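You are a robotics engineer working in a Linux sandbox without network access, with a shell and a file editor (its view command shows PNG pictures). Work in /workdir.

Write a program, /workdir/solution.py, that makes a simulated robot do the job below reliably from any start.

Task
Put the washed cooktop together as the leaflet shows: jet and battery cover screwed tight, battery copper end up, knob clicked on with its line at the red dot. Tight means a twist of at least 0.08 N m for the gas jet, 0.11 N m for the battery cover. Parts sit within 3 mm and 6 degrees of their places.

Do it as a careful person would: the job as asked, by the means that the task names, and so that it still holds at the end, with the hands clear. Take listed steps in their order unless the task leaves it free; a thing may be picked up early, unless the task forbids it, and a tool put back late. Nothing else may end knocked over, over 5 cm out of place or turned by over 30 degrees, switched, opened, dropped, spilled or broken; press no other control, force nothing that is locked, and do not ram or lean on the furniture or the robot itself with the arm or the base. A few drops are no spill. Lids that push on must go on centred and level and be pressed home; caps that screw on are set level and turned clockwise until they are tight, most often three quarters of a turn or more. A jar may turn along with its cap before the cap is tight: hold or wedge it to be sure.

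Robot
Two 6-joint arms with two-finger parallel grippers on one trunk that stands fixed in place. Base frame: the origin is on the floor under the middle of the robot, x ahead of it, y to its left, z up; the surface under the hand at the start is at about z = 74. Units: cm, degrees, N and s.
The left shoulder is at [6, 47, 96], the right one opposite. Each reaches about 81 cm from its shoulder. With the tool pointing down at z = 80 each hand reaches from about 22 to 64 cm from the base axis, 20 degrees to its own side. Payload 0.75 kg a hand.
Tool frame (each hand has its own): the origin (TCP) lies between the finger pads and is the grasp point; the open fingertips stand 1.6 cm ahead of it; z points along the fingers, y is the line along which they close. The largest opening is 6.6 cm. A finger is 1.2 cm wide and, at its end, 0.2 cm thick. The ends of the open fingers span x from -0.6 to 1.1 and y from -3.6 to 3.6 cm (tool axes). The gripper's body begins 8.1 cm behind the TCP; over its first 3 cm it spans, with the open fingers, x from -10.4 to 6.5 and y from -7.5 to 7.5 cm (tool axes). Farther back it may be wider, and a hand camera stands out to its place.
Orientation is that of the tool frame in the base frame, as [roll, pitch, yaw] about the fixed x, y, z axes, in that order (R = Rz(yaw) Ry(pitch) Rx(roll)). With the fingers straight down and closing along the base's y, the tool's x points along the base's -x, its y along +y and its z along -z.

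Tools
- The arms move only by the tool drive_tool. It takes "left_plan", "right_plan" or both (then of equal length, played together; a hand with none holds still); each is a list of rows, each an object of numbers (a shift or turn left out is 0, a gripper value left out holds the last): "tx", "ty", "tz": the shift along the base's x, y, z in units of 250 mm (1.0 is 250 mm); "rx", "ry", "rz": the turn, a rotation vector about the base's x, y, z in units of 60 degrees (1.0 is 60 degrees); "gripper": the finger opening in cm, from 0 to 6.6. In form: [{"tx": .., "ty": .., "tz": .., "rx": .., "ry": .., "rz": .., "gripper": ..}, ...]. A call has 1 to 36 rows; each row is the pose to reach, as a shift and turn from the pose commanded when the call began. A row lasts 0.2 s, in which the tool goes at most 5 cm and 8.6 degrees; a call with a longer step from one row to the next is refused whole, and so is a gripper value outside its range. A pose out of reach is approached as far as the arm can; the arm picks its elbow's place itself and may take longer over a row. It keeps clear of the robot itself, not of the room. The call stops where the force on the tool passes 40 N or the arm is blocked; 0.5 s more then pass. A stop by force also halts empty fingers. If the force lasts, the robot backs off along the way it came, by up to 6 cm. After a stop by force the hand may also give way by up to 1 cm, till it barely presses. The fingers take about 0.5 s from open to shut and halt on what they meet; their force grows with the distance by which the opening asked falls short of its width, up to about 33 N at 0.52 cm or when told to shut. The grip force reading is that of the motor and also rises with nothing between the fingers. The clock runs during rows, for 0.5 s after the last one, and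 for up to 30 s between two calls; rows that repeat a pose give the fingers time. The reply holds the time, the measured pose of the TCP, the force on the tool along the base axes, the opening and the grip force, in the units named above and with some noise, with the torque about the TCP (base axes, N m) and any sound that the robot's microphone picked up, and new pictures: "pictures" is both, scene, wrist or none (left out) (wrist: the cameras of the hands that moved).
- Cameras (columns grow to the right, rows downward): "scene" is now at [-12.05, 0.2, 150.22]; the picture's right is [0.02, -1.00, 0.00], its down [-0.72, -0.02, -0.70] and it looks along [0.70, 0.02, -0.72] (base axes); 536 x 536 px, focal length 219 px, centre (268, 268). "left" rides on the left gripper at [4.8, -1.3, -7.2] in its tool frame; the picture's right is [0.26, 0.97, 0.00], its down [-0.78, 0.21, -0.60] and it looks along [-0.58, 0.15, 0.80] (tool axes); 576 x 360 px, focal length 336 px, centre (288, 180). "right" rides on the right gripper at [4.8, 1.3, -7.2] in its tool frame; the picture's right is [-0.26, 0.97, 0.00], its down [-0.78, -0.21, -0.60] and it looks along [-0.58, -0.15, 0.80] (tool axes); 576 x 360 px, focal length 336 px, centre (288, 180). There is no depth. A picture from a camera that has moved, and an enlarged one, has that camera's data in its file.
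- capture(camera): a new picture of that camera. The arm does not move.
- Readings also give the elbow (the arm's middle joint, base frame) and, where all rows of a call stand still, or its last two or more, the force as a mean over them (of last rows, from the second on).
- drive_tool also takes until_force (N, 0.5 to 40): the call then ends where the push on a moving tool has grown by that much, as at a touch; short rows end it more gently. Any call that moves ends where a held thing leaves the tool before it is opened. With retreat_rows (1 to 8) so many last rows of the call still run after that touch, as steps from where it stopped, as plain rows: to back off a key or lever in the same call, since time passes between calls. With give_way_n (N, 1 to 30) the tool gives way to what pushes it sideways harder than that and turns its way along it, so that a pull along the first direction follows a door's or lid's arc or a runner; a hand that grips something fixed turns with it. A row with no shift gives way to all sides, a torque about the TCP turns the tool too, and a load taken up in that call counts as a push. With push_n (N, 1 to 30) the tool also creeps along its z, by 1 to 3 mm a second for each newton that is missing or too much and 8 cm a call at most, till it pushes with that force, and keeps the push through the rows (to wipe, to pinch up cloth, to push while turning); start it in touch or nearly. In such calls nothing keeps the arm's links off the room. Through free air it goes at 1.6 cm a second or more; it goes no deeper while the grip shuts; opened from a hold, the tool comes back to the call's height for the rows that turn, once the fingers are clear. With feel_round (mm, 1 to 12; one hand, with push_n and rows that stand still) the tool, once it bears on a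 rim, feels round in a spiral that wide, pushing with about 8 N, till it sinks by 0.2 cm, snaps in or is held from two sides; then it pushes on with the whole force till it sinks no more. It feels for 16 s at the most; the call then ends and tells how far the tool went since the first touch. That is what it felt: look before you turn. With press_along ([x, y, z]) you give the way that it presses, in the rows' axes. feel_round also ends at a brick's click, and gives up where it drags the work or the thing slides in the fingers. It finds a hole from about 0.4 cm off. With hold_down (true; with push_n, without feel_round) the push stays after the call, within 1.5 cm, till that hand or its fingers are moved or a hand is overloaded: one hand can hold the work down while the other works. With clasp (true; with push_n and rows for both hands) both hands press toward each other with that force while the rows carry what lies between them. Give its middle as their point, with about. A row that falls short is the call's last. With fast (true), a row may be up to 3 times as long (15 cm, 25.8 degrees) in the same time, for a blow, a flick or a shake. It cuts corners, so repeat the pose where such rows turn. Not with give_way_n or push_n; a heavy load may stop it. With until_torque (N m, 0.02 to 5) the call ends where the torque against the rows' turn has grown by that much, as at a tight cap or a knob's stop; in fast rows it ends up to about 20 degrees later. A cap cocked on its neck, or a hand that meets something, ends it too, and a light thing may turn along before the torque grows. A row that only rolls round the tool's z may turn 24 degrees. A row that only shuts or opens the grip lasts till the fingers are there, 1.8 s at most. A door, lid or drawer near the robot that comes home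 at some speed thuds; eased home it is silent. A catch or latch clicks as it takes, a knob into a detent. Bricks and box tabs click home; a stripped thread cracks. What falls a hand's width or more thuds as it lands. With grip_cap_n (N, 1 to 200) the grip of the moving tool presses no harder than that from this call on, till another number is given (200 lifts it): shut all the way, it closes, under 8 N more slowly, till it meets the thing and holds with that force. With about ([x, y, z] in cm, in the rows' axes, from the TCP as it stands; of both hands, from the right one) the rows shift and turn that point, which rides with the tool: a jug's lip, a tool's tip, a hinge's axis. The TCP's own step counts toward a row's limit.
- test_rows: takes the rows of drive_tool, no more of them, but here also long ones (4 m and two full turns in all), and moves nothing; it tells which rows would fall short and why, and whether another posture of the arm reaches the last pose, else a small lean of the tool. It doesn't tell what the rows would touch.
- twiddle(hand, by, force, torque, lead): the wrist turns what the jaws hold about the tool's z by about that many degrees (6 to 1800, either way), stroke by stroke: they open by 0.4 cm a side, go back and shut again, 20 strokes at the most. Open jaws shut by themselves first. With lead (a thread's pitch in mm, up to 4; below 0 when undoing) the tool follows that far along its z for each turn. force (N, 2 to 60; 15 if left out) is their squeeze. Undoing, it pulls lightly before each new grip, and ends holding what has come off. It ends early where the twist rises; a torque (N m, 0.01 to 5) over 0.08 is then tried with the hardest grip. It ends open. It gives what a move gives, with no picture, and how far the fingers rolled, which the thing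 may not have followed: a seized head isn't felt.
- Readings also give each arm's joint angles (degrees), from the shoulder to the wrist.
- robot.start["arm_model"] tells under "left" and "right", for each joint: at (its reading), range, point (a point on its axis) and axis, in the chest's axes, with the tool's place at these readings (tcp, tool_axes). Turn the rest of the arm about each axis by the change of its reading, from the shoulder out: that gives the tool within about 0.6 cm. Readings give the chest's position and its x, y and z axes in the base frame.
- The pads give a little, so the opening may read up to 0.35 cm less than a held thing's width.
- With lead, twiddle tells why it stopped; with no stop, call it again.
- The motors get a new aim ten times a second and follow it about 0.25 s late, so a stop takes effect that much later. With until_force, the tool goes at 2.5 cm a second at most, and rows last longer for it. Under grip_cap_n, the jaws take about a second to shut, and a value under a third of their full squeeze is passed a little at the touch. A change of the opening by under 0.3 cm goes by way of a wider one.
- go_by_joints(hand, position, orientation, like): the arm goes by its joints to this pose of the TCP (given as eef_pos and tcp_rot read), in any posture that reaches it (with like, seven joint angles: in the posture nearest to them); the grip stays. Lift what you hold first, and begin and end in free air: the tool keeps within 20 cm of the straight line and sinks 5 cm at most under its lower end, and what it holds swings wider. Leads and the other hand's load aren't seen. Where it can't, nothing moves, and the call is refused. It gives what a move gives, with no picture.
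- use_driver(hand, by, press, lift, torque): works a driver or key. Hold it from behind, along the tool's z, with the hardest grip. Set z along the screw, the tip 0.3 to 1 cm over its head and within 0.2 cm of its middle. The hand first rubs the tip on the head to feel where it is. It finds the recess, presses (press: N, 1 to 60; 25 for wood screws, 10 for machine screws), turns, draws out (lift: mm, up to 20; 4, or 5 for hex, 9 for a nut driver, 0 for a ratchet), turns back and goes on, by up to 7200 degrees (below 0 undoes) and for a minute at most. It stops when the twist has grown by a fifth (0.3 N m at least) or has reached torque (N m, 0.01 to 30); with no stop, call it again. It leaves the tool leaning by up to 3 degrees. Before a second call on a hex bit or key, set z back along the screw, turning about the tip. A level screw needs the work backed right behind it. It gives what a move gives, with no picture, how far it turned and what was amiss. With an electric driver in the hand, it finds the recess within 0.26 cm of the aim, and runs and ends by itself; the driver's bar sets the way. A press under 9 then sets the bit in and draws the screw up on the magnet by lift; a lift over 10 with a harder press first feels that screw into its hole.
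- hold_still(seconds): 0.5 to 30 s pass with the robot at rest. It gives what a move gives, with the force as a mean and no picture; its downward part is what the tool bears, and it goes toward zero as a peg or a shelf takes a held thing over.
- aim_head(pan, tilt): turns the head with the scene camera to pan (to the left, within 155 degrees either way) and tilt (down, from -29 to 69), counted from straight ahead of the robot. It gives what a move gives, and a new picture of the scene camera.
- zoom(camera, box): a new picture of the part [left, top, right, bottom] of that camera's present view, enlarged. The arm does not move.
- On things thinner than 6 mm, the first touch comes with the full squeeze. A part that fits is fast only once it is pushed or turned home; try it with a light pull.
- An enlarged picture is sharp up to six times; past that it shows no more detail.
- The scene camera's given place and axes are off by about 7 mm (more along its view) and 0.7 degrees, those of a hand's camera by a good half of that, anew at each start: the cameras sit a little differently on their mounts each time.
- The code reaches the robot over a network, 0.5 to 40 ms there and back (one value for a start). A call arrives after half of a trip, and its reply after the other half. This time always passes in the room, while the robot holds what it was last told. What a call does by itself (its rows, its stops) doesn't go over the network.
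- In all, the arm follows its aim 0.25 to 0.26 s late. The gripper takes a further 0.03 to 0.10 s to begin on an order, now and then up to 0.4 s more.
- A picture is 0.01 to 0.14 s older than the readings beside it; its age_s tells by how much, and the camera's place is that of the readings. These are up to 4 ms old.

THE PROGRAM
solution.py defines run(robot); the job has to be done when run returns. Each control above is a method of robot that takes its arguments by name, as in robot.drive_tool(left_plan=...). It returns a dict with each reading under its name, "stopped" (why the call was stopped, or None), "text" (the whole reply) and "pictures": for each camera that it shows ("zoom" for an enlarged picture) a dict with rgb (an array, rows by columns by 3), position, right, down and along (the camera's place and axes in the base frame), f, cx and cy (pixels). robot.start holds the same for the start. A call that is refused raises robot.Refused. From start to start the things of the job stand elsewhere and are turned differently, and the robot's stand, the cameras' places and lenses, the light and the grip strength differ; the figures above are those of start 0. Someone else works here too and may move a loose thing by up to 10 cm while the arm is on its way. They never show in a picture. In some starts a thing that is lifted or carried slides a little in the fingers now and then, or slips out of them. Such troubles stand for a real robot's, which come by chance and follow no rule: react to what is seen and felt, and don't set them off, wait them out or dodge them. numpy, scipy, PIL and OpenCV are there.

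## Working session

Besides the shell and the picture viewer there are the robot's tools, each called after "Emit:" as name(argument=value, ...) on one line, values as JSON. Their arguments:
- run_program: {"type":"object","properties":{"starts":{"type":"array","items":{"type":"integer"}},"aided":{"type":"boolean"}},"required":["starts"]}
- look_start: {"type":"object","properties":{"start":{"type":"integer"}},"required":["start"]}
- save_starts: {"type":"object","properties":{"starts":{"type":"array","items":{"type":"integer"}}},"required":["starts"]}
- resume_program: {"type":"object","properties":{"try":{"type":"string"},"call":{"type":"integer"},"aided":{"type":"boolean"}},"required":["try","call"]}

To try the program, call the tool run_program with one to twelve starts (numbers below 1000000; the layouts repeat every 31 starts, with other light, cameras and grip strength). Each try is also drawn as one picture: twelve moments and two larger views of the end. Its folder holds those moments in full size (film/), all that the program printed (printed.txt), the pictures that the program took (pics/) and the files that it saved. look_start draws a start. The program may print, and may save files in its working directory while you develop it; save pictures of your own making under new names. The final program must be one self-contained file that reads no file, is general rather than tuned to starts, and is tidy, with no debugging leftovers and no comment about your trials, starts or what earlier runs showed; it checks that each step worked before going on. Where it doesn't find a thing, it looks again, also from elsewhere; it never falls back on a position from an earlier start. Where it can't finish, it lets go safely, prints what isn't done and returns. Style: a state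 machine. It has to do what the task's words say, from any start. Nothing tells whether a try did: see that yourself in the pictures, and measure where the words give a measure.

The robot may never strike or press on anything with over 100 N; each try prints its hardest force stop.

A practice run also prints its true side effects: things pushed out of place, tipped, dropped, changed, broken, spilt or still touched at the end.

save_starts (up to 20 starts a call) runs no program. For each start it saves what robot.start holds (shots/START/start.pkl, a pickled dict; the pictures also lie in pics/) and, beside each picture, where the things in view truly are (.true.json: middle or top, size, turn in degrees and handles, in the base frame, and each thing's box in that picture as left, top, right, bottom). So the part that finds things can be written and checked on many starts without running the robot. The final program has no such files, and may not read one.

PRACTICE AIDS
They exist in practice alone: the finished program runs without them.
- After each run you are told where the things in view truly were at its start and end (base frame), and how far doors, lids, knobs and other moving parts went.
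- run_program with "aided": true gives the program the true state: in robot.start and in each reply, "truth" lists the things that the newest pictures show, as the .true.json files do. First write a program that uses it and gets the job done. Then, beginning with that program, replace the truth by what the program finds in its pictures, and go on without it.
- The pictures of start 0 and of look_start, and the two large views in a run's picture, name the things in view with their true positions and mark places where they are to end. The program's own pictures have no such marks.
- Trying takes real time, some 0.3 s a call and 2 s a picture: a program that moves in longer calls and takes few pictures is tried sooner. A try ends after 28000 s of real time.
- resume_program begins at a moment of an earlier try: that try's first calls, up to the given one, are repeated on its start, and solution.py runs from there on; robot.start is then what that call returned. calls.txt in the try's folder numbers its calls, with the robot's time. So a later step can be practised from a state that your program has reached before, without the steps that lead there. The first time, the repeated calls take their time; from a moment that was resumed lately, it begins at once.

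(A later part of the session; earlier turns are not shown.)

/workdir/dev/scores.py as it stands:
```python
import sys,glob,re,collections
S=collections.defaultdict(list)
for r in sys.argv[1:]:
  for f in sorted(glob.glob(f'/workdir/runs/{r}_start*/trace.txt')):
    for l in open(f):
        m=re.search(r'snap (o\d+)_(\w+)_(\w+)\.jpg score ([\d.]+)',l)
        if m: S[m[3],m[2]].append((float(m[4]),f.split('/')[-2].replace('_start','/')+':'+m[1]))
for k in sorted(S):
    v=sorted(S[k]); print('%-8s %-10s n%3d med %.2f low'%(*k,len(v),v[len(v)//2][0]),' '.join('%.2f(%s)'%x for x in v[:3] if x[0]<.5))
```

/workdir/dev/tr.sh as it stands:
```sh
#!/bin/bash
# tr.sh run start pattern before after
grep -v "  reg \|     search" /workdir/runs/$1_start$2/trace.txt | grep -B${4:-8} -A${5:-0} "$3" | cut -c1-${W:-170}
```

Emit:
run_program(starts=[1,3,5,10,13,26,30,2], aided=true)

```text
start 1: the program ran to its end; ended at 1882 s after 1091 calls; force stops 0; side effects: none; picture: runs/023_start1/film.png
truly, at the start (base frame, cm): single-burner cooktop middle [52.3, -1.0, 78.3], turned -89.0 degrees; drip guard middle [58.6, 37.3, 75.2], turned -84.0 degrees; burner cup middle [41.0, 25.2, 76.3], turned 179.0 degrees; flame ring middle [50.0, 21.5, 75.1], turned -123.0 degrees; burner crown middle [36.4, 37.8, 75.9], turned 87.0 degrees; burner cap middle [51.8, -17.8, 75.4], turned 104.0 degrees; pan support finger middle [39.1, -25.1, 78.6], turned -90.0 degrees; pan support finger middle [45.1, -25.1, 78.6], turned -90.0 degrees; pan support finger middle [51.1, -25.1, 78.6], turned -90.0 degrees; pan support finger middle [39.1, -38.1, 78.6], turned -90.0 degrees; pan support finger middle [45.1, -38.1, 78.6], turned -90.0 degrees; gas jet middle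 [45.6, -51.8, 75.0], turned 171.0 degrees; battery cover middle [42.7, 44.2, 75.7], turned 33.0 degrees; gas knob middle [78.0, -34.4, 75.4], turned -44.0 degrees; cream parts tray middle [49.6, -32.0, 75.7], turned -90.0 degrees
truly, at the end (base frame, cm): single-burner cooktop middle [52.2, -0.9, 78.3], turned -89.0 degrees; drip guard middle [54.7, -0.9, 81.6], turned 178.0 degrees; flame ring middle [54.7, -0.9, 84.7], turned -72.0 degrees; burner cap middle [54.7, -0.9, 87.0], turned -126.0 degrees; pan support finger middle [56.8, 5.8, 84.9], turned 73.0 degrees; pan support finger middle [49.1, 3.1, 84.9], turned 145.0 degrees; pan support finger middle [61.8, -0.8, 84.9], turned 1.0 degrees; pan support finger middle [57.1, -7.5, 84.9], turned -71.0 degrees; pan support finger middle [49.2, -5.1, 84.9], turned -143.0 degrees; battery cover middle [40.4, 6.1, 82.2], turned 40.0 degrees; gas knob middle [40.9, -7.9, 82.2], turned -87.0 degrees; cream parts tray middle [49.1, -32.0, 75.7], turned -90.0 degrees; cream parts tray middle [49.4, 31.1, 74.8], turned -96.0 degrees

start 3: the program ran to its end; ended at 1817 s after 1068 calls; force stops 0; side effects: none; picture: runs/023_start3/film.png
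truly, at the start (base frame, cm): single-burner cooktop middle [52.7, -1.2, 78.3], turned -88.0 degrees; drip guard middle [55.1, 35.9, 75.2], turned -32.0 degrees; burner cup middle [34.9, 50.7, 75.9], turned -103.0 degrees; flame ring middle [39.2, 28.5, 75.1], turned 59.0 degrees; burner crown middle [48.3, 16.4, 75.9], turned 98.0 degrees; burner cap middle [72.7, -32.1, 74.9], turned 104.0 degrees; pan support finger middle [39.1, -25.1, 78.6], turned -90.0 degrees; pan support finger middle [45.1, -25.1, 78.6], turned -90.0 degrees; pan support finger middle [51.1, -25.1, 78.6], turned -90.0 degrees; pan support finger middle [39.1, -38.1, 78.6], turned -90.0 degrees; pan support finger middle [45.1, -38.1, 78.6], turned -90.0 degrees; igniter battery middle [61.0, -52.2, 76.5], turned 58.0 degrees; gas jet middle [62.6, -43.8, 75.4], turned 59.0 degrees; battery cover middle [38.1, 20.1, 75.7], turned 34.0 degrees; gas knob middle [60.5, -37.4, 75.8], turned 53.0 degrees; cream parts tray middle [49.6, -32.0, 75.7], turned -90.0 degrees
truly, at the end (base frame, cm): single-burner cooktop middle [52.6, -1.3, 78.3], turned -89.0 degrees; drip guard middle [55.2, -1.3, 81.6], turned -25.0 degrees; burner cup middle [55.1, -1.2, 82.7], turned 3.0 degrees; flame ring middle [55.2, -1.1, 84.7], turned 151.0 degrees; burner crown middle [55.2, -1.2, 85.3], turned 148.0 degrees; burner cap middle [55.2, -1.1, 87.0], turned 132.0 degrees; pan support finger middle [62.1, -1.0, 84.9], turned 1.0 degrees; pan support finger middle [49.4, 2.8, 84.9], turned 145.0 degrees; pan support finger middle [49.6, -5.5, 84.9], turned -143.0 degrees; pan support finger middle [57.2, 5.5, 84.9], turned 73.0 degrees; pan support finger middle [57.5, -7.8, 84.9], turned -71.0 degrees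; battery cover middle [40.7, 5.6, 82.2], turned 86.0 degrees; gas knob middle [41.3, -8.3, 82.2], turned -89.0 degrees; cream parts tray middle [49.5, -32.1, 75.7], turned -90.0 degrees; cream parts tray middle [49.6, 29.0, 74.8], turned -90.0 degrees
insert: the pan support 1 does not go in

start 5: the program ran to its end; ended at 1876 s after 1107 calls; force stops 0; side effects: none; picture: runs/023_start5/film.png
truly, at the start (base frame, cm): single-burner cooktop middle [52.8, -2.0, 78.3], turned -90.0 degrees; drip guard middle [55.0, 34.9, 75.2], turned -92.0 degrees; burner cup middle [40.9, 18.3, 76.3], turned 92.0 degrees; flame ring middle [51.1, 21.2, 75.1], turned 142.0 degrees; burner crown middle [42.8, 34.0, 75.9], turned -20.0 degrees; burner cap middle [70.5, -28.8, 74.9], turned -57.0 degrees; pan support finger middle [39.1, -25.1, 78.6], turned -90.0 degrees; pan support finger middle [45.1, -25.1, 78.6], turned -90.0 degrees; pan support finger middle [51.1, -25.1, 78.6], turned -90.0 degrees; pan support finger middle [39.1, -38.1, 78.6], turned -90.0 degrees; pan support finger middle [45.1, -38.1, 78.6], turned -90.0 degrees; igniter battery middle [38.1, -50.5, 76.5], turned -60.0 degrees; gas jet middle [56.0, -54.1, 75.0], turned 117.0 degrees; battery cover middle [36.5, 40.6, 75.7], turned -9.0 degrees; gas knob middle [58.1, -34.3, 75.8], turned 154.0 degrees; cream parts tray middle [49.6, -32.0, 75.7], turned -90.0 degrees
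truly, at the end (base frame, cm): single-burner cooktop middle [52.8, -2.1, 78.3], turned -90.0 degrees; drip guard middle [55.2, -2.1, 81.6], turned -45.0 degrees; burner cup middle [55.3, -2.1, 82.7], turned -179.0 degrees; flame ring middle [55.3, -2.0, 84.7], turned -147.0 degrees; burner crown middle [55.3, -2.0, 85.3], turned 70.0 degrees; burner cap middle [55.3, -2.1, 87.0], turned -27.0 degrees; pan support finger middle [62.3, -2.1, 84.9], turned 0.0 degrees; pan support finger middle [49.7, 2.1, 84.9], turned 144.0 degrees; pan support finger middle [49.7, -6.1, 84.9], turned -144.0 degrees; pan support finger middle [57.5, 4.5, 84.9], turned 72.0 degrees; pan support finger middle [57.4, -8.7, 84.9], turned -72.0 degrees; battery cover middle [41.1, 5.2, 82.2], turned 21.0 degrees; gas knob middle [41.3, -8.8, 82.2], turned -90.0 degrees; cream parts tray middle [49.5, -32.1, 75.7], turned -90.0 degrees; cream parts tray middle [48.8, 29.5, 74.8], turned -92.0 degrees

start 10: the program ran to its end; ended at 1905 s after 1105 calls; force stops 0; side effects: none; picture: runs/023_start10/film.png
truly, at the start (base frame, cm): single-burner cooktop middle [52.6, -1.0, 78.3], turned -88.0 degrees; drip guard middle [55.4, 40.6, 75.2], turned 84.0 degrees; burner cup middle [39.9, 27.8, 76.3], turned 173.0 degrees; flame ring middle [61.3, 27.1, 75.1], turned 30.0 degrees; burner crown middle [50.4, 22.3, 75.9], turned -91.0 degrees; burner cap middle [52.1, -33.6, 75.3], turned 174.0 degrees; pan support finger middle [39.1, -25.1, 78.6], turned -90.0 degrees; pan support finger middle [45.1, -25.1, 78.6], turned -90.0 degrees; pan support finger middle [51.1, -25.1, 78.6], turned -90.0 degrees; pan support finger middle [39.1, -38.1, 78.6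], turned -90.0 degrees; pan support finger middle [45.1, -38.1, 78.6], turned -90.0 degrees; igniter battery middle [48.5, -43.2, 76.9], turned -122.0 degrees; gas jet middle [50.1, -51.9, 75.0], turned -153.0 degrees; battery cover middle [36.6, 38.1, 75.7], turned 111.0 degrees; gas knob middle [61.9, -32.2, 75.8], turned -118.0 degrees; cream parts tray middle [51.2, 33.6, 74.8], turned -82.0 degrees
truly, at the end (base frame, cm): single-burner cooktop middle [52.6, -1.0, 78.3], turned -88.0 degrees; drip guard middle [55.3, -0.9, 81.6], turned 109.0 degrees; burner cup middle [55.1, -0.9, 82.7], turned -94.0 degrees; flame ring middle [55.2, -0.9, 84.7], turned 30.0 degrees; burner crown middle [55.2, -0.9, 85.3], turned -30.0 degrees; burner cap middle [55.1, -1.0, 87.0], turned 94.0 degrees; pan support finger middle [62.2, -0.7, 84.9], turned 2.0 degrees; pan support finger middle [49.4, 3.0, 84.9], turned 146.0 degrees; pan support finger middle [49.7, -5.2, 84.9], turned -142.0 degrees; pan support finger middle [57.1, 5.8, 84.9], turned 74.0 degrees; pan support finger middle [57.5, -7.5, 84.9], turned -70.0 degrees; battery cover middle [40.7, 5.8, 82.2], turned 86.0 degrees; gas knob middle [41.4, -8.2, 82.2], turned -88.0 degrees; cream parts tray middle [49.6, -31.9, 75.7], turned -90.0 degrees; cream parts tray middle [51.2, 33.6, 74.8], turned -82.0 degrees

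start 13: the program ran to its end; ended at 1727 s after 1015 calls; force stops 0; side effects: none; picture: runs/023_start13/film.png
truly, at the start (base frame, cm): single-burner cooktop middle [49.2, -1.5, 78.3], turned -91.0 degrees; drip guard middle [47.7, 35.2, 75.2], turned -11.0 degrees; burner cup middle [32.8, 22.7, 76.3], turned 87.0 degrees; flame ring middle [33.9, 38.6, 75.1], turned -74.0 degrees; burner crown middle [43.9, 19.1, 75.9], turned 45.0 degrees; burner cap middle [59.2, -35.2, 75.4], turned 55.0 degrees; pan support finger middle [34.1, -25.1, 78.6], turned -90.0 degrees; pan support finger middle [40.1, -25.1, 78.6], turned -90.0 degrees; pan support finger middle [46.1, -25.1, 78.6], turned -90.0 degrees; pan support finger middle [34.1, -38.1, 78.6], turned -90.0 degrees; pan support finger middle [40.1, -38.1, 78.6], turned -90.0 degrees; igniter battery middle [50.0, -44.6, 76.9], turned 27.0 degrees; gas jet middle [74.1, -40.4, 75.0], turned -22.0 degrees; battery cover middle [40.9, 48.3, 75.3], turned 103.0 degrees; gas knob middle [52.0, -37.4, 75.8], turned 39.0 degrees; cream parts tray middle [44.6, -32.0, 75.7], turned -90.0 degrees
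truly, at the end (base frame, cm): single-burner cooktop middle [48.4, -2.8, 78.3], turned -94.0 degrees; drip guard middle [51.0, -2.9, 81.6], turned -142.0 degrees; burner cup middle [50.9, -2.9, 82.7], turned -166.0 degrees; flame ring middle [50.9, -2.9, 84.7], turned 43.0 degrees; burner crown middle [50.9, -2.9, 85.3], turned 100.0 degrees; burner cap middle [51.0, -3.0, 87.0], turned -55.0 degrees; pan support finger middle [45.5, 1.5, 84.9], turned 140.0 degrees; pan support finger middle [57.9, -3.4, 84.9], turned -4.0 degrees; pan support finger middle [45.0, -6.7, 84.9], turned -148.0 degrees; pan support finger middle [52.6, -9.7, 84.9], turned -76.0 degrees; pan support finger middle [53.5, 3.6, 84.9], turned 68.0 degrees; battery cover middle [37.1, 5.2, 82.2], turned 114.0 degrees; gas knob middle [36.5, -8.8, 82.2], turned -93.0 degrees; cream parts tray middle [44.4, -32.1, 75.7], turned -90.0 degrees; cream parts tray middle [44.6, 29.0, 74.8], turned -90.0 degrees

start 26: the program ran to its end; ended at 1884 s after 1137 calls; force stops 0; side effects: none; picture: runs/023_start26/film.png
truly, at the start (base frame, cm): single-burner cooktop middle [51.7, -2.0, 78.3], turned -88.0 degrees; drip guard middle [61.7, 35.4, 75.2], turned -17.0 degrees; burner cup middle [51.7, 17.2, 76.3], turned 56.0 degrees; flame ring middle [61.6, 19.9, 75.1], turned -92.0 degrees; burner crown middle [46.4, 39.2, 75.9], turned 1.0 degrees; burner cap middle [61.4, -29.4, 75.3], turned 5.0 degrees; pan support finger middle [39.1, -25.1, 78.6], turned -90.0 degrees; pan support finger middle [45.1, -25.1, 78.6], turned -90.0 degrees; pan support finger middle [51.1, -25.1, 78.6], turned -90.0 degrees; pan support finger middle [39.1, -38.1, 78.6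], turned -90.0 degrees; pan support finger middle [45.1, -38.1, 78.6], turned -90.0 degrees; igniter battery middle [52.0, -43.2, 76.9], turned -73.0 degrees; gas jet middle [70.6, -44.1, 75.0], turned 180.0 degrees; battery cover middle [36.6, 48.5, 75.3], turned 116.0 degrees; gas knob middle [69.7, -38.6, 75.4], turned 51.0 degrees; cream parts tray middle [49.6, -32.0, 75.7], turned -90.0 degrees
truly, at the end (base frame, cm): single-burner cooktop middle [51.7, -1.9, 78.3], turned -88.0 degrees; drip guard middle [54.3, -2.0, 81.6], turned -34.0 degrees; burner cup middle [54.2, -1.9, 82.7], turned 96.0 degrees; flame ring middle [54.2, -2.0, 84.7], turned -92.0 degrees; burner crown middle [54.2, -1.9, 85.3], turned 62.0 degrees; burner cap middle [54.2, -1.9, 87.0], turned -19.0 degrees; pan support finger middle [61.2, -1.7, 84.9], turned 2.0 degrees; pan support finger middle [48.5, 2.1, 84.9], turned 146.0 degrees; pan support finger middle [48.7, -6.1, 84.9], turned -142.0 degrees; pan support finger middle [56.2, 4.8, 84.9], turned 74.0 degrees; pan support finger middle [56.5, -8.5, 84.9], turned -70.0 degrees; battery cover middle [39.7, 4.9, 82.2], turned 126.0 degrees; gas knob middle [40.4, -9.1, 82.2], turned -90.0 degrees; cream parts tray middle [49.3, -32.2, 75.7], turned -90.0 degrees; cream parts tray middle [53.0, 29.4, 74.8], turned -92.0 degrees
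insert: the pan support 5 does not go in

start 30: the program ran to its end; ended at 1906 s after 1120 calls; force stops 0; side effects: none; picture: runs/023_start30/film.png
truly, at the start (base frame, cm): single-burner cooktop middle [51.7, -2.1, 78.3], turned -89.0 degrees; drip guard middle [55.6, 34.5, 75.2], turned -90.0 degrees; burner cup middle [42.5, 38.9, 76.3], turned -177.0 degrees; flame ring middle [56.4, 22.2, 75.1], turned -97.0 degrees; burner crown middle [47.1, 23.6, 75.9], turned -161.0 degrees; burner cap middle [69.6, -27.8, 75.3], turned 80.0 degrees; pan support finger middle [42.3, -28.0, 78.6], turned -88.0 degrees; pan support finger middle [48.3, -27.7, 78.6], turned -88.0 degrees; pan support finger middle [54.3, -27.5, 78.6], turned -88.0 degrees; pan support finger middle [42.8, -41.0, 78.6], turned -88.0 degrees; pan support finger middle [48.8, -40.7, 78.6], turned -88.0 degrees; igniter battery middle [52.0, -42.0, 76.9], turned -102.0 degrees; gas jet middle [60.3, -40.8, 75.4], turned 44.0 degrees; battery cover middle [35.8, 27.5, 75.7], turned -61.0 degrees; gas knob middle [59.3, -31.5, 75.8], turned 100.0 degrees; cream parts tray middle [49.6, 29.0, 74.8], turned -90.0 degrees
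truly, at the end (base frame, cm): single-burner cooktop middle [51.6, -2.2, 78.3], turned -90.0 degrees; drip guard middle [54.1, -2.2, 81.6], turned 159.0 degrees; burner cup middle [54.1, -2.2, 82.7], turned -106.0 degrees; flame ring middle [54.1, -2.1, 84.7], turned -48.0 degrees; burner crown middle [54.1, -2.2, 85.3], turned -88.0 degrees; burner cap middle [54.1, -2.3, 87.0], turned 150.0 degrees; pan support finger middle [61.1, -2.2, 84.9], turned 0.0 degrees; pan support finger middle [48.5, 1.9, 84.9], turned 144.0 degrees; pan support finger middle [48.5, -6.3, 84.9], turned -144.0 degrees; pan support finger middle [56.3, 4.4, 84.9], turned 72.0 degrees; pan support finger middle [56.3, -8.8, 84.9], turned -72.0 degrees; battery cover middle [39.8, 4.9, 82.2], turned -75.0 degrees; gas knob middle [40.2, -9.1, 82.2], turned -90.0 degrees; cream parts tray middle [52.9, -34.5, 75.7], turned -88.0 degrees; cream parts tray middle [49.6, 29.0, 74.8], turned -90.0 degrees
align: the pan support 5 has shifted in the hand

start 2: the program ran to its end; ended at 1687 s after 1021 calls; force stops 0; side effects: none; picture: runs/023_start2/film.png
truly, at the start (base frame, cm): single-burner cooktop middle [46.3, -1.2, 78.3], turned -88.0 degrees; drip guard middle [54.1, 32.4, 75.2], turned -172.0 degrees; burner cup middle [56.0, 50.2, 75.9], turned 50.0 degrees; flame ring middle [41.9, 18.7, 75.1], turned 46.0 degrees; burner crown middle [50.8, 19.1, 75.9], turned 40.0 degrees; burner cap middle [56.0, -30.2, 75.3], turned 66.0 degrees; pan support finger middle [33.5, -25.5, 78.6], turned -90.0 degrees; pan support finger middle [39.5, -25.5, 78.6], turned -90.0 degrees; pan support finger middle [45.5, -25.4, 78.6], turned -90.0 degrees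; pan support finger middle [33.6, -38.5, 78.6], turned -90.0 degrees; pan support finger middle [39.6, -38.5, 78.6], turned -90.0 degrees; igniter battery middle [46.8, -45.6, 76.9], turned 73.0 degrees; gas jet middle [40.7, -51.2, 75.0], turned 89.0 degrees; battery cover middle [34.2, 19.7, 75.7], turned -143.0 degrees; gas knob middle [54.5, -37.9, 75.8], turned -172.0 degrees; cream parts tray middle [44.0, -32.3, 75.7], turned -90.0 degrees
truly, at the end (base frame, cm): single-burner cooktop middle [46.2, -1.1, 78.3], turned -89.0 degrees; drip guard middle [48.8, -1.0, 81.6], turned 128.0 degrees; burner cup middle [48.8, -1.1, 82.7], turned 29.0 degrees; flame ring middle [48.8, -1.1, 84.7], turned 119.0 degrees; burner cap middle [48.7, -1.1, 87.0], turned 49.0 degrees; pan support finger middle [43.1, 2.9, 84.9], turned 145.0 degrees; pan support finger middle [55.7, -1.0, 84.9], turned 1.0 degrees; pan support finger middle [43.2, -5.3, 84.9], turned -143.0 degrees; pan support finger middle [51.0, -7.7, 84.9], turned -71.0 degrees; pan support finger middle [50.8, 5.6, 84.9], turned 73.0 degrees; battery cover middle [34.4, 5.9, 82.2], turned -92.0 degrees; gas knob middle [34.9, -8.1, 82.2], turned -90.0 degrees; cream parts tray middle [43.9, -32.4, 75.7], turned -90.0 degrees; cream parts tray middle [46.2, 29.0, 74.8], turned -91.0 degrees
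insert: the pan support 2 does not go in
```

```bash
cd /workdir; for s in 1 3 5 10 13 26 30 2; do echo == $s; grep -n "TROUBLE\|COOKTOP\|STOP\|SOUND\|circle" runs/023_start$s/trace.txt | grep -v "STOP.*torque" | cut -c1-160; done; cat runs/023_start13/printed.txt | head; ls runs/023_start13 | grep -v "^o[0-9]"
```

```text
== 1
399:1007.9    circle 0.15 h 0.66
737:1641.7   SOUND heard: snap
== 3
392: 951.0    circle 0.15 h 1.63
396: 957.4    circle 0.25 h 1.88
397: 960.9    circle 0.35 h 2.45
399: 960.9 TROUBLE the pan support 1 does not go in
418: 995.3    circle 0.15 h 0.23
460:1088.1    circle 0.15 h 1.84
467:1097.3    circle 0.25 h 0.76
726:1586.2   SOUND heard: snap
== 5
453:1071.9    circle 0.15 h 2.08
757:1642.1   SOUND heard: snap
== 10
309: 827.2    circle 0.15 h 0.83
310: 830.9    circle 0.25 h 0.63
439:1057.7    circle 0.15 h 0.98
767:1654.7   SOUND heard: snap
== 13
129: 453.5   COOKTOP moved [-0.79 -1.35 -0.   -0.   -0.   -2.75] o005_cooktop.jpg
420:1008.9    circle 0.15 h 0.84
463:1091.6    circle 0.15 h 1.13
531:1242.9    circle 0.15 h 0.92
536:1250.1    circle 0.25 h 0.1
670:1492.2    circle 0.15 h 0.76
675:1494.9   SOUND heard: snap
== 26
405: 972.1    circle 0.15 h 0.65
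514:1179.8    circle 0.15 h 1.73
515:1183.5    circle 0.25 h 1.89
516:1187.0    circle 0.35 h 1.8
518:1187.0 TROUBLE the pan support 5 does not go in
615:1403.4    circle 0.15 h 1.28
762:1662.6   SOUND heard: snap
== 30
62: 212.3    circle 0.15 h 0.74
149: 500.2   COOKTOP moved [-0.07 -0.16  0.    0.    0.   -0.33] o005_cooktop.jpg
402: 986.5    circle 0.15 h 1.05
508:1198.5 TROUBLE the pan support 5 has shifted in the hand
743:1656.7   SOUND heard: snap
== 2
374: 884.6    circle 0.15 h 0.91
417: 967.0    circle 0.15 h 1.83
418: 970.5    circle 0.25 h 1.81
419: 974.1    circle 0.35 h 1.84
421: 974.1 TROUBLE the pan support 2 does not go in
688:1466.4   SOUND heard: snap
741:1559.2   COOKTOP moved [-0.09  0.02 -0.   -0.   -0.   -0.5 ] o064_cooktop.jpg
calls.txt
film
film.png
pics
printed.txt
solution.py
trace.txt
```

```bash
cd /workdir; python3 dev/scores.py 023 2>&1 | tail -50
```

```text
battery  align      n 15 med 0.55 low 0.46(023/10:o063) 0.47(023/10:o062)
battery  check      n  8 med 0.67 low 
battery  choose     n 17 med 0.49 low 0.16(023/10:o059) 0.20(023/10:o060) 0.20(023/5:o059)
battery  pick       n  8 med 0.59 low 
cap      align      n 11 med 0.62 low 
cap      check      n  8 med 0.69 low 
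cap      choose     n 24 med 0.64 low 0.22(023/30:o024) 0.31(023/3:o027) 0.35(023/26:o024)
cap      pick       n  8 med 0.71 low 
cover    align      n  8 med 0.64 low 
cover    check      n 16 med 0.64 low 
cover    choose     n  8 med 0.60 low 
cover    pick       n  8 med 0.65 low 
crown    align      n 10 med 0.63 low 
crown    check      n  8 med 0.61 low 
crown    choose     n  8 med 0.67 low 
crown    pick       n  8 med 0.67 low 
cup      align      n  9 med 0.61 low 
cup      check      n  8 med 0.66 low 
cup      choose     n  8 med 0.65 low 
cup      pick       n  8 med 0.68 low 
guard    align      n 15 med 0.60 low 0.37(023/3:o008) 0.38(023/5:o008) 0.44(023/10:o008)
guard    check      n  8 med 0.64 low 
guard    choose     n  8 med 0.67 low 
guard    pick       n  8 med 0.62 low 0.42(023/26:o007)
jet      align      n  8 med 0.63 low 
jet      check      n 16 med 0.64 low 
jet      choose     n  8 med 0.59 low 
jet      pick       n  8 med 0.63 low 
knob     align      n  9 med 0.60 low 
knob     check      n  8 med 0.61 low 
knob     choose     n 16 med 0.60 low 
knob     pick       n  8 med 0.60 low 
ring     align      n  8 med 0.64 low 
ring     check      n  8 med 0.68 low 
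ring     choose     n  8 med 0.71 low 
ring     pick       n  8 med 0.65 low 
support  align      n 58 med 0.62 low 0.34(023/5:o038) 0.44(023/30:o042)
support  check      n 41 med 0.63 low 
support  choose     n 40 med 0.68 low 
support  hand_over  n 19 med 0.63 low 
support  pick       n 40 med 0.64 low 
```

```bash
cd /workdir; sed -n 40,135p runs/023_start13/trace.txt | grep -v "  reg \|     search" | cut -c1-190
```

```text
 182.0    push [ 0.17  0.11 -0.24 -0.47  3.36  0.3 ] h -4.53 F [-16   0   4] lag [ 0.8  -0.22]
 182.9    push [ 0.31 -0.01 -0.13 -0.34  3.08  0.  ] h -4.52 F [-16  -2   5] lag [ 0.81 -0.22]
 183.8    push [ 0.17  0.01 -0.25 -0.32  3.43  0.04] h -4.79 F [-12  -1   5] lag [ 0.9  -0.39]
 183.8   advance left 0.03 dt 8.4
 187.0   grip right 0 -> 1.68 33.2 
 189.1 CARRY gas jet
 196.6 ALIGN gas jet q2=58 right str90 pinch0 lean42 az89 cost1.6
 205.1   snap o003_align_jet.jpg score 0.64 moved [-0.   -0.03  0.02  1.2   0.36 -0.01] at [51.77 -1.52 83.66] tilt 1.28
 205.1   misplacement [0.18 1.86 1.28]
 208.5   settle right [ 0.02  0.01 -0.04  0.15  0.2  -0.3 ] dt 3.4
 208.5 INSERT gas jet
 209.5    push [-0.01 -0.   -0.3  -0.1  -0.14 -0.  ] h 0.97 F [4 2 2] lag [0.93 0.22]
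 210.4    push [0.07 0.06 0.   0.31 0.02 0.05] h 0.92 F [6 3 3] lag [0.94 0.09]
 211.3    push [ 0.06  0.02  0.    0.1   0.17 -0.03] h 0.9 F [-3 -1  2] lag [1.01 0.03]
 212.3    push [0.07 0.02 0.   0.17 0.17 0.04] h 0.88 F [-1 -1  2] lag [0.84 0.17]
 213.2    push [ 0.07 -0.11  0.   -0.23  0.26 -0.17] h 0.84 F [3 1 1] lag [ 0.89 -0.02]
 214.1    push [ 0.09 -0.08 -0.3  -0.18  0.02  0.09] h 0.69 F [4 3 3] lag [1.03 0.31]
 215.0    push [-0.01  0.04 -0.2   0.16  0.18  0.31] h 0.62 F [2 1 4] lag [1.1  0.32]
 215.9    push [-0.03 -0.03 -0.2  -0.06  0.19  0.43] h 0.33 F [-3  0  3] lag [1.   0.26]
 215.9   advance left 0.03 dt 7.4
 215.9 START_THREAD gas jet q2=58 right str90 pinch0 lean42 az89 cost1.6
 224.1    push [ 0.01  0.01 -0.3  -0.13 -0.02 -0.  ] h 0.31 F [-6 -6  7] lag [1.1  0.47]
 225.3    push [ 0.    0.   -0.2  -0.07 -0.16  0.22] h 0.3 F [-4 -7 12] lag [1.25 0.51]
 226.2    push [-0.02 -0.01 -0.2  -0.01 -0.11  0.33] h 0.29 F [ 4 -1 12] lag [1.38 0.57]
 226.2   advance left 0.79 dt 3.0
 230.7   swing -90.15 off [-0.   -0.07  0.02] tq [ 0.31 -0.21  0.16] F [ -7.1 -11.9  -0.8]
 232.8   grip right 2.82 -> 2.77 0.0 
 237.3 CHECK gas jet
 239.1   grip right 2.82 -> 2.77 0.1 
 246.5   snap o004_check_jet.jpg score 0.66 moved [ 0.11  0.12  0.13  0.47  0.52 -0.  ] at [51.59 -1.4  82.09] tilt 0.26
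 246.5   misplacement [0.02 0.29 0.26]
 246.5 TIGHTEN gas jet
 255.0    push [ 0.03  0.36 -0.35  0.11  0.5   0.5 ] h 4.17 F [4 2 3] lag [0.85 0.22]
 255.9    push [ 0.07  0.43 -0.29 -0.04  0.75  0.56] h 3.6 F [-12  -9   2] lag [0.8  0.35]
 256.8    push [ 0.13  0.53 -0.2   0.13  0.34  1.17] h 3.56 F [-4 -3  4] lag [0.95 0.24]
 257.7    push [-0.04  0.32 -0.38 -0.37  1.7   1.23] h 3.14 F [-1  0  2] lag [0.89 0.21]
 258.7    push [-0.05  0.18 -0.24 -0.46  1.93  1.68] h 2.95 F [-14  -8   2] lag [ 0.86 -0.22]
 259.6    push [-0.06  0.19 -0.23 -0.53  1.88  1.7 ] h 2.67 F [-11  -9   3] lag [ 0.84 -0.22]
 260.5    push [ 0.02  0.23 -0.2  -0.47  1.84  1.64] h 2.48 F [-13 -10   4] lag [ 0.8  -0.22]
 261.4    push [ 0.03  0.23 -0.2  -0.81  1.68  1.63] h 2.3 F [-14  -8   3] lag [ 0.85 -0.38]
 261.4   advance left 0.02 dt 7.4
 264.6   grip right 0 -> 1.68 33.4 
 269.5   swing -90.91 off [ 0.07 -0.08 -0.01] tq [0.35 0.02 0.19] F [-10.8 -16.6   2. ]
 271.6   grip right 2.82 -> 2.77 0.0 
 278.1   grip right 0 -> 1.68 32.6 
 284.9   swing -90.33 off [ 0.02 -0.06 -0.01] tq [0.29 0.   0.12] F [ -9.9 -14.6   3.3]
 286.9   grip right 2.82 -> 2.77 0.1 
 293.5   grip right 0 -> 1.68 33.1 
 299.2   swing -90.88 off [ 0.16 -0.26 -0.  ] tq [ 0.27 -0.13  0.2 ] F [ -9.8 -16.1   2.5]
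 301.2   grip right 2.82 -> 2.77 0.1 
 308.7   grip right 0 -> 1.68 33.1 
 313.7   swing -90.57 off [ 0.13 -0.09 -0.02] tq [0.32 0.12 0.1 ] F [-10.4 -14.2   3.3]
 315.7   grip right 2.82 -> 2.77 0.0 
 324.1   grip right 0 -> 1.68 33.1 
 329.1   swing -89.7 off [-0.04 -0.02 -0.02] tq [0.21 0.05 0.16] F [ -6.7 -11.7   0.7]
 331.1   grip right 2.82 -> 2.89 0.1 
 337.5   grip right 0 -> 1.68 33.1 
 343.6   swing -89.86 off [ 0.14 -0.3   0.02] tq [ 0.14 -0.16  0.18] F [ -7.8 -13.    3. ]
 346.1   grip right 2.82 -> 2.85 0.0 
 352.5   grip right 0 -> 1.68 33.4 
 359.1   swing -90.37 off [ 0.26 -0.41  0.01] tq [0.18 0.12 0.13] F [-5.9 -9.7  0.2]
 361.1   grip right 2.82 -> 2.85 0.0 
 367.9   grip right 0 -> 1.64 32.9 
 372.8   swing -91.35 off [ 0.49 -0.65  0.02] tq [ 0.23 -0.21  0.2 ] F [ -9.8 -16.6   1.6]
 374.8   grip right 2.82 -> 2.85 0.3 
 381.6   grip right 0 -> 1.64 32.4 
 386.1   swing -91.32 off [ 0.67 -0.79 -0.01] tq [ 0.2  -0.19  0.17] F [-10.8 -17.1   4.2]
 388.2   grip right 2.82 -> 2.81 0.0 
 397.5   grip right 0 -> 1.64 32.9 
 405.2   swing -90.89 off [ 0.58 -0.65 -0.01] tq [ 0.19 -0.23  0.2 ] F [ -5.8 -11.3   0.8]
 407.3   grip right 2.82 -> 2.85 0.0 
 414.9   grip right 0 -> 1.64 33.1 
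 420.3   swing -90.66 off [ 0.55 -0.71  0.01] tq [ 0.09 -0.04  0.26] F [ -7.  -13.9   4.1]
 422.3   grip right 2.82 -> 2.81 0.1 
 430.7   grip right 0 -> 1.6 32.9 
 435.2   STOP stopped in row 10 (right hand): the torque grew by the amount asked; the commanded pose is now the measured one
 435.2   swing -39.7 off [0.69 0.02 0.03] tq [ 0.   -0.3  -0.18] F [-6.  -2.8 -0.1]
 437.3   grip right 2.82 -> 2.57 0.0 
 443.7   grip right 0 -> 1.44 32.6 
 446.2   STOP stopped in row 6 (right hand): the torque grew by the amount asked; the commanded pose is now the measured one
 446.2   swing -19.87 off [ 0.31 -0.16  0.01] tq [ 0.15 -0.19 -0.22] F [-8.5 -3.9  0.4]
 448.2   grip right 2.82 -> 2.85 0.0 
 449.7 CHECK gas jet
 451.6   grip right 2.82 -> 2.85 0.2 
 453.5   COOKTOP moved [-0.79 -1.35 -0.   -0.   -0.   -2.75] o005_cooktop.jpg
 458.9   snap o006_check_jet.jpg score 0.62 moved [-0.68 -1.6  -1.14  1.27  2.02  0.02] at [50.84 -2.77 81.8 ] tilt 1.35
 458.9   misplacement [0.   0.   1.35]
 458.9 CHOOSE drip guard
 472.8   snap o007_choose_guard.jpg score 0.66 moved [ 0.05 -0.   -0.   -0.22  0.01 -0.  ] at [47.24 35.33 75.25] tilt 0.22
```

```bash
cd /workdir; dev/tr.sh 023 3 "TROUBLE" 32 30;
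```

```text
 907.0    push [-0.02 -0.39 -0.31 -0.13 -0.14  0.03] h 3.53 F [ -8 -10   2] lag [0.8 0.6]
 907.9    push [-0.05 -0.47 -0.21  0.27 -0.53  0.55] h 3.43 F [ 0 -1  2] lag [0.91 0.84]
 908.8    push [-0.04 -0.42 -0.28  0.39 -0.9   1.06] h 3.26 F [-1  0  3] lag [1.03 0.89]
 909.8    push [ 0.   -0.4  -0.3   0.75 -0.93  1.28] h 3.0 F [1 2 4] lag [1.22 0.66]
 910.7    push [-0.06 -0.2  -0.24  0.97 -0.97  1.57] h 2.77 F [1 2 2] lag [0.94 1.04]
 911.7    push [-0.02 -0.24 -0.18  1.4  -1.    1.58] h 2.41 F [3 4 2] lag [0.91 0.57]
 912.6    push [ 0.09 -0.29 -0.11  1.68 -1.15  1.56] h 2.4 F [2 4 2] lag [0.97 0.77]
 913.6    push [-0.04 -0.23 -0.19  1.75 -1.08  1.66] h 2.05 F [3 5 1] lag [1.02 0.23]
 913.6   advance left -0.09 dt 7.6
 916.8   grip right 0 -> 0.93 33.2 
 919.6 CARRY pan support 1
 926.4 ALIGN pan support 1 q2=32 right str0 pinch3 lean54 az1 cost4.0
 934.3   snap o033_align_support.jpg score 0.64 moved [ 0.13  0.04  0.   -0.17 -0.45  0.18] at [62.55 -0.81 88.49] tilt 0.45
 934.3   misplacement [0.08 3.48 0.65]
 938.8   settle right [ 0.06 -0.03 -0.08 -0.21 -0.42 -0.32] dt 4.5
 938.8 INSERT pan support 1
 939.8    push [-0.04  0.02 -0.3   0.15  0.29  0.22] h 2.37 F [16 22 -4] lag [-0.49  0.22]
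 940.7    push [-0.01 -0.11 -0.2  -0.27  0.08 -0.05] h 2.16 F [ 6  8 -5] lag [-0.62  0.55]
 941.7    push [-0.01  0.04 -0.3  -0.02 -0.26 -0.09] h 1.9 F [15 21 -4] lag [-0.63  0.66]
 942.6    push [ 0.04 -0.03  0.   -0.16 -0.54 -0.25] h 2.09 F [-2 -3 -6] lag [-0.55  0.86]
 943.6    push [-0.   -0.11  0.   -0.29 -0.4  -0.35] h 2.31 F [ 3  5 -5] lag [-0.47  1.06]
 944.5    push [-0.05  0.16 -0.2  -0.09 -0.21  0.22] h 1.74 F [15 20 -4] lag [-0.17  0.22]
 945.5    push [ 0.07  0.03 -0.3  -0.01 -0.37 -0.24] h 1.8 F [-6 -9 -2] lag [0.8  0.91]
 946.5    push [-0.02  0.04  0.   -0.32 -0.2   0.15] h 1.92 F [-2 -1  0] lag [1.03 0.55]
 947.5    push [ 0.02  0.   -0.2  -0.1   0.03  0.02] h 1.88 F [-4 -5  1] lag [1.01 0.82]
 951.0    circle 0.15 h 1.63
 952.0    push [ 0.06  0.1  -0.3   0.07 -0.38 -0.06] h 1.6 F [4 6 2] lag [1.28 0.59]
 952.9    push [-0.02  0.08 -0.2  -0.28 -0.32  0.01] h 1.58 F [2 3 2] lag [1.25 0.98]
 953.8    push [-0.04  0.09 -0.2  -0.35 -0.26  0.18] h 1.54 F [-2 -2  2] lag [1.21 1.25]
 957.4    circle 0.25 h 1.88
 960.9    circle 0.35 h 2.45
 960.9   advance left 2.35 dt 22.1
 960.9 TROUBLE the pan support 1 does not go in
 960.9 RECOVER pan support 1
 963.1 CARRY pan support 1
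 973.3 ALIGN pan support 1 q2=32 right str0 pinch3 lean53 az1 cost4.7
 981.3   snap o034_align_support.jpg score 0.64 moved [-0.01 -0.09 -0.01 -0.43  0.12 -0.14] at [62.45 -0.82 87.81] tilt 0.67
 981.3   misplacement [0.13 2.79 0.69]
 984.1   settle right [ 0.06 -0.04  0.02 -0.4   0.53 -0.08] dt 2.8
 984.1 INSERT pan support 1
 985.1    push [-0.04  0.03 -0.3   0.28 -0.37  0.06] h 2.37 F [2 3 2] lag [1.04 0.22]
 986.0    push [ 0.03 -0.08 -0.3  -0.09 -0.54  0.12] h 2.14 F [0 2 2] lag [1.38 0.22]
 987.0    push [ 0.01  0.02 -0.3   0.06 -0.45  0.19] h 2.04 F [-4 -5  0] lag [1.5  0.36]
 987.9    push [-0.   -0.   -0.2  -0.12 -0.53  0.25] h 1.88 F [-2 -3  3] lag [1.53 0.45]
 988.9    push [ 0.01 -0.03 -0.3  -0.16 -0.6   0.2 ] h 1.54 F [ 6 11  5] lag [1.85 0.22]
 989.8    push [-0.08  0.02 -0.3   0.41 -0.1  -0.12] h 1.57 F [-10 -13   3] lag [1.77 1.09]
 990.8    push [-0.07 -0.01 -0.2  -0.24 -0.45  0.28] h 1.55 F [3 6 5] lag [1.85 0.86]
 991.8    push [-0.08 -0.01 -0.2   0.27 -0.05  0.07] h 1.54 F [-7 -9  5] lag [1.87 1.06]
 995.3    circle 0.15 h 0.23
 996.3    push [ 0.08  0.14 -0.16  0.   -0.99  0.46] h 0.23 F [-10 -10   0] lag [1.45 0.78]
 997.2    push [ 0.08  0.12 -0.2  -0.   -0.99  0.46] h 0.32 F [-9 -9  3] lag [1.46 1.2 ]
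 998.2    push [ 0.02  0.04 -0.2   0.24 -0.68  0.17] h -0.05 F [-14 -17   2] lag [1.13 1.65]
 998.2   advance left -0.15 dt 14.1
 998.2 CHECK pan support 1
1000.3   grip right 2.1 -> 2.13 0.0 
1002.3   snap o035_check_support.jpg score 0.64 moved [ 0.03  0.04  0.07  0.11 -2.89  1.1 ] at [62.36 -0.78 84.94] tilt 1.9
1002.3   misplacement [0.02 0.01 2.11]
1002.3 CHOOSE pan support 2
1028.5   snap o036_choose_support.jpg score 0.68 moved [-0.01 -0.02  0.05 -0.84 -1.26  0.01] at [ 39.17 -37.93  78.61] tilt 1.39
1028.5   cpu 10.87
1028.5 PICK pan support 2 q2=101 right str0 pinch3 lean54 az-89 cost1.5
1036.0   snap o037_pick_support.jpg score 0.54 moved [-0.03 -0.01 -0.    0.49  0.12 -0.53] at [ 39.17 -37.98  78.62] tilt 1.04
1039.0    push [ 0.02 -0.41 -0.29  0.45 -0.37  0.5 ] h 3.79 F [1 2 4] lag [0.84 0.25]
```

```bash
cd /workdir; dev/tr.sh 023 26 "TROUBLE" 26 32; echo; dev/tr.sh 023 30 "TROUBLE" 16 30
```

```text
1134.5    push [-0.02 -0.19 -0.25  1.2   1.53 -1.02] h 21.43 F [-5  6 -1] lag [ 1.05 -0.41]
1135.4    push [ 0.12 -0.19 -0.21  1.19  1.08 -1.27] h 21.28 F [-3  6  0] lag [ 0.83 -0.22]
1136.3    push [ 0.04 -0.15 -0.28  1.24  1.46 -0.98] h 21.04 F [-3  4  2] lag [ 0.9 -0.3]
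1137.2    push [ 0.04 -0.16 -0.19  1.21  1.36 -0.97] h 20.76 F [-6  7  0] lag [ 0.9  -0.44]
1137.2   advance left -0.03 dt 8.6
1140.2   grip left 0 -> 0.93 33.1 
1141.3   grip right 2.1 -> 2.05 0.2 
1143.9 CARRY pan support 5
1152.9 ALIGN pan support 5 q2=46 left str0 pinch3 lean60 az-70 cost2.8
1163.2   snap o040_align_support.jpg score 0.65 moved [-0.19  0.31  0.09  2.03  1.26 -0.4 ] at [56.39 -8.65 87.97] tilt 3.21
1163.2   misplacement [0.53 2.85 3.22]
1170.4   settle left [-0.02  0.07 -0.06  0.21  0.28  0.42] dt 7.2
1170.4   snap o041_align_support.jpg score 0.65 moved [-0.   -0.01 -0.01  0.11  0.15 -0.1 ] at [56.6  -8.82 87.45] tilt 0.53
1170.4   misplacement [0.07 2.43 0.62]
1170.4   settle left [-0.02  0.06 -0.07  0.31  0.43  0.32] dt 0.0
1170.4 INSERT pan support 5
1171.7    push [ 0.02 -0.04 -0.3  -0.22 -0.3  -0.23] h 2.38 F [0 1 3] lag [0.86 0.33]
1172.6    push [-0.1   0.03 -0.2  -0.17  0.32 -0.18] h 1.84 F [-8  8  2] lag [0.87 0.22]
1173.5    push [ 0.13  0.01  0.   -0.19 -0.21 -0.11] h 1.59 F [-14  11   2] lag [0.8 0.7]
1174.5    push [ 0.06  0.03 -0.3  -0.33  0.04  0.03] h 1.64 F [-5  3  2] lag [0.97 0.9 ]
1175.4    push [ 0.03  0.05 -0.2  -0.3   0.23  0.14] h 1.58 F [ 1 -1  3] lag [1.09 0.85]
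1176.3    push [-0.06  0.01 -0.2  -0.26  0.31 -0.07] h 1.59 F [-5  4  5] lag [1.12 1.  ]
1179.8    circle 0.15 h 1.73
1183.5    circle 0.25 h 1.89
1187.0    circle 0.35 h 1.8
1187.0   advance left 1.7 dt 16.6
1187.0 TROUBLE the pan support 5 does not go in
1187.0 RECOVER pan support 5
1189.1 CARRY pan support 5
1189.1 HAND_OVER pan support 5
1207.2   snap o042_hand_over_support.jpg score 0.63 moved [-0.01  0.14 -0.    0.71  0.07 -0.55] at [39.24  0.19 98.36] tilt 34.23
1216.9    push [ 0.12  0.35 -0.34 -0.14  0.02  0.24] h 18.43 F [1 1 4] lag [0.9  0.37]
1217.8    push [ 0.09  0.31 -0.38 -0.22  0.73  0.35] h 17.98 F [ 0 -1  3] lag [0.84 0.46]
1218.8    push [ 0.11  0.38 -0.32 -0.4   0.58  0.49] h 17.71 F [0 0 4] lag [0.91 0.3 ]
1219.7    push [ 0.18  0.26 -0.39 -0.79  1.16  0.64] h 17.31 F [0 0 4] lag [0.81 0.4 ]
1220.6    push [ 0.06  0.16 -0.25 -1.01  1.44  0.73] h 17.19 F [-1 -1  3] lag [ 0.8  -0.22]
1221.5    push [-0.01  0.1  -0.32 -1.3   1.4   0.82] h 16.79 F [-7 -8 -2] lag [ 0.8  -0.27]
1222.5    push [ 0.15  0.18 -0.2  -1.09  0.97  0.56] h 16.8 F [-1  0  3] lag [ 0.8  -0.22]
1223.4    push [ 0.03  0.06 -0.34 -1.39  1.45  0.65] h 16.34 F [-5 -6 -2] lag [ 0.92 -0.38]
1224.3    push [ 0.11  0.2  -0.1  -0.9   1.03  0.78] h 16.27 F [-5 -7  0] lag [ 1.02 -0.51]
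1224.3   advance left 0.01 dt 8.3
1228.2   grip right 0 -> 1.54 33.0 
1229.3   grip left 2.1 -> 2.14 0.1 
1231.9 CARRY pan support 5
1242.2 ALIGN pan support 5 q2=93 right str0 pinch5 lean60 az19 cost1.5
1251.0   snap o043_align_support.jpg score 0.63 moved [-0.08  0.05 -0.09 -1.16  1.96  0.81] at [56.91 -8.78 88.15] tilt 2.15
1251.0   misplacement [0.2  3.17 2.29]
1253.5   settle right [-0.03 -0.02 -0.12 -0.16  0.2  -0.02] dt 2.5
1253.5 INSERT pan support 5
1254.4    push [ 0.02  0.01 -0.3   0.11 -0.14  0.02] h 2.25 F [1 1 3] lag [ 0.93 -0.02]
1255.3    push [-0.01 -0.02 -0.2  -0.29 -0.08 -0.33] h 2.02 F [-2 -2  2] lag [ 0.99 -0.1 ]
1256.3    push [ 0.03  0.04  0.    0.02 -0.18 -0.39] h 1.94 F [-2 -4  2] lag [ 1.03 -0.13]
1257.2    push [ 0.04  0.12  0.    0.03 -0.28 -0.02] h 2.07 F [ 1 -1  3] lag [ 1.03 -0.21]
1258.1    push [ 0.   -0.09  0.   -0.34  0.15 -0.41] h 1.93 F [-2 -3  2] lag [ 0.96 -0.23]
1259.0    push [ 0.01  0.07  0.    0.07  0.05 -0.06] h 1.89 F [-2 -1  4] lag [ 0.98 -0.32]
1260.0    push [ 0.05 -0.   -0.3  -0.18 -0.04 -0.07] h 1.65 F [-5 -2  2] lag [ 1.14 -0.41]
1260.9    push [ 0.04  0.05 -0.3  -0.05 -0.26 -0.44] h 1.4 F [-4 -4  4] lag [ 1.14 -0.35]
1261.8    push [ 0.03 -0.01 -0.3  -0.22 -0.31 -0.54] h 1.01 F [-2 -3  4] lag [ 1.07 -0.49]
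1262.7    push [ 0.04 -0.03 -0.3  -0.48 -0.45 -0.61] h 0.66 F [-5 -4  4] lag [ 1.   -0.52]

1166.5    push [ 0.23 -0.39 -0.27  0.13  0.24 -0.08] h 23.17 F [ 1 -1  4] lag [0.98 0.26]
1167.4    push [ 0.01 -0.35 -0.37  0.53  0.75 -0.75] h 22.71 F [0 1 3] lag [0.93 0.25]
1168.4    push [ 0.06 -0.4  -0.31  0.42  0.88 -0.99] h 22.31 F [2 0 4] lag [0.8  0.16]
1169.3    push [ 0.05 -0.41 -0.3   0.81  1.03 -0.98] h 21.91 F [-7  7 -2] lag [ 0.8  -0.25]
1170.2    push [ 0.17 -0.23 -0.16  0.75  1.09 -1.24] h 21.85 F [-6  5  1] lag [ 0.89 -0.35]
1171.1    push [ 0.11 -0.18 -0.23  1.18  1.39 -1.03] h 21.45 F [-8  6  0] lag [ 0.82 -0.49]
1172.1    push [ 0.11 -0.27 -0.13  1.07  1.27 -1.09] h 21.34 F [-7  9 -1] lag [ 0.8  -0.22]
1173.0    push [-0.05 -0.18 -0.11  1.15  1.3  -1.07] h 21.19 F [-6  7  0] lag [ 0.83 -0.38]
1173.0   advance left -0.05 dt 7.4
1177.0   grip left 0 -> 0.94 30.2 
1178.6   grip right 2.1 -> 2.05 0.0 
1181.2 CARRY pan support 5
1189.0 ALIGN pan support 5 q2=44 left str0 pinch3 lean59 az-71 cost2.9
1198.5   snap o042_align_support.jpg score 0.44 moved [-0.03  0.23 -0.18  2.52 -0.08 -0.19] at [56.94 -8.55 88.45] tilt 3.3
1198.5   snap o043_align_support.jpg score 0.58 moved [-1.95  5.66 -6.05 56.36 18.81 -0.24] at [56.75 -8.09 88.53] tilt 12.21
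1198.5   misplacement [ 1.65  3.13 12.21]
1198.5 TROUBLE the pan support 5 has shifted in the hand
1198.5 RECOVER pan support 5
1202.2 CARRY pan support 5
1202.2 HAND_OVER pan support 5
1225.1   snap o044_hand_over_support.jpg score 0.66 moved [-0.14  0.22 -0.01  0.78  0.18 -0.2 ] at [38.87  0.42 98.25] tilt 49.05
1230.7    push [-0.03  0.29 -0.42 -0.08  0.16  0.25] h 18.28 F [ 2 -1  5] lag [1.01 0.22]
1231.7    push [ 0.02  0.29 -0.41 -0.15  0.55  0.57] h 17.83 F [0 0 4] lag [0.91 0.44]
1232.6    push [ 0.15  0.3  -0.38 -0.06  0.49  0.6 ] h 17.32 F [-1 -2  4] lag [0.94 0.22]
1233.5    push [ 0.09  0.42 -0.29 -0.19  0.89  0.78] h 17.17 F [0 1 5] lag [0.96 0.26]
1234.5    push [-0.01  0.17 -0.26 -0.84  1.24  0.9 ] h 16.82 F [-2 -3  1] lag [ 0.87 -0.22]
1235.4    push [ 0.07  0.18 -0.23 -0.75  1.18  0.93] h 16.51 F [-7 -8  0] lag [ 0.8  -0.22]
1236.3    push [ 0.03  0.23 -0.19 -0.67  1.12  0.96] h 16.52 F [-2 -5  1] lag [ 0.99 -0.22]
1237.2    push [-0.03  0.09 -0.19 -0.96  1.27  1.03] h 16.07 F [-8 -6 -1] lag [ 0.9  -0.45]
1238.2    push [ 0.21  0.27 -0.12 -0.73  0.84  0.45] h 15.98 F [-6 -8  0] lag [ 0.9  -0.46]
1238.2   advance left 0.01 dt 8.4
1240.2   grip right 0 -> 1.53 29.9 
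1241.4   grip left 2.1 -> 2.13 0.0 
1243.9 CARRY pan support 5
1254.5 ALIGN pan support 5 q2=91 right str0 pinch5 lean59 az18 cost1.4
1263.0   snap o045_align_support.jpg score 0.67 moved [-0.11 -0.07  0.02 -1.27  2.24 -0.56] at [57.17 -9.01 87.8 ] tilt 3.03
1263.0   misplacement [0.38 2.83 3.2 ]
1265.6   settle right [ 0.    0.05  0.05  0.02 -0.04  0.3 ] dt 2.6
1265.6   snap o046_align_support.jpg score 0.66 moved [-0.01  0.02  0.03 -0.04  0.15  0.35] at [56.95 -8.69 87.57] tilt 0.12
1265.6   misplacement [0.07 2.57 0.66]
1266.9   settle right [ 0.04 -0.05  0.05 -0.03  0.01  0.35] dt 1.3
1266.9 INSERT pan support 5
1267.8    push [-0.03  0.04 -0.3   0.02 -0.01 -0.25] h 2.35 F [1 2 3] lag [1.17 0.17]
1268.7    push [ 0.07 -0.06 -0.3  -0.31 -0.43 -0.28] h 1.78 F [ 0 -2  2] lag [0.98 0.04]
1269.9    push [ 0.02  0.07 -0.3  -0.08 -0.56 -0.64] h 1.75 F [1 0 2] lag [ 1.28 -0.1 ]
1270.8    push [ 0.01 -0.01 -0.2  -0.39 -0.39 -0.75] h 1.53 F [-2 -3  4] lag [ 1.22 -0.28]
1271.7    push [ 0.01  0.02 -0.3  -0.33 -0.23 -0.48] h 1.31 F [-4 -5  4] lag [ 1.29 -0.3 ]
```

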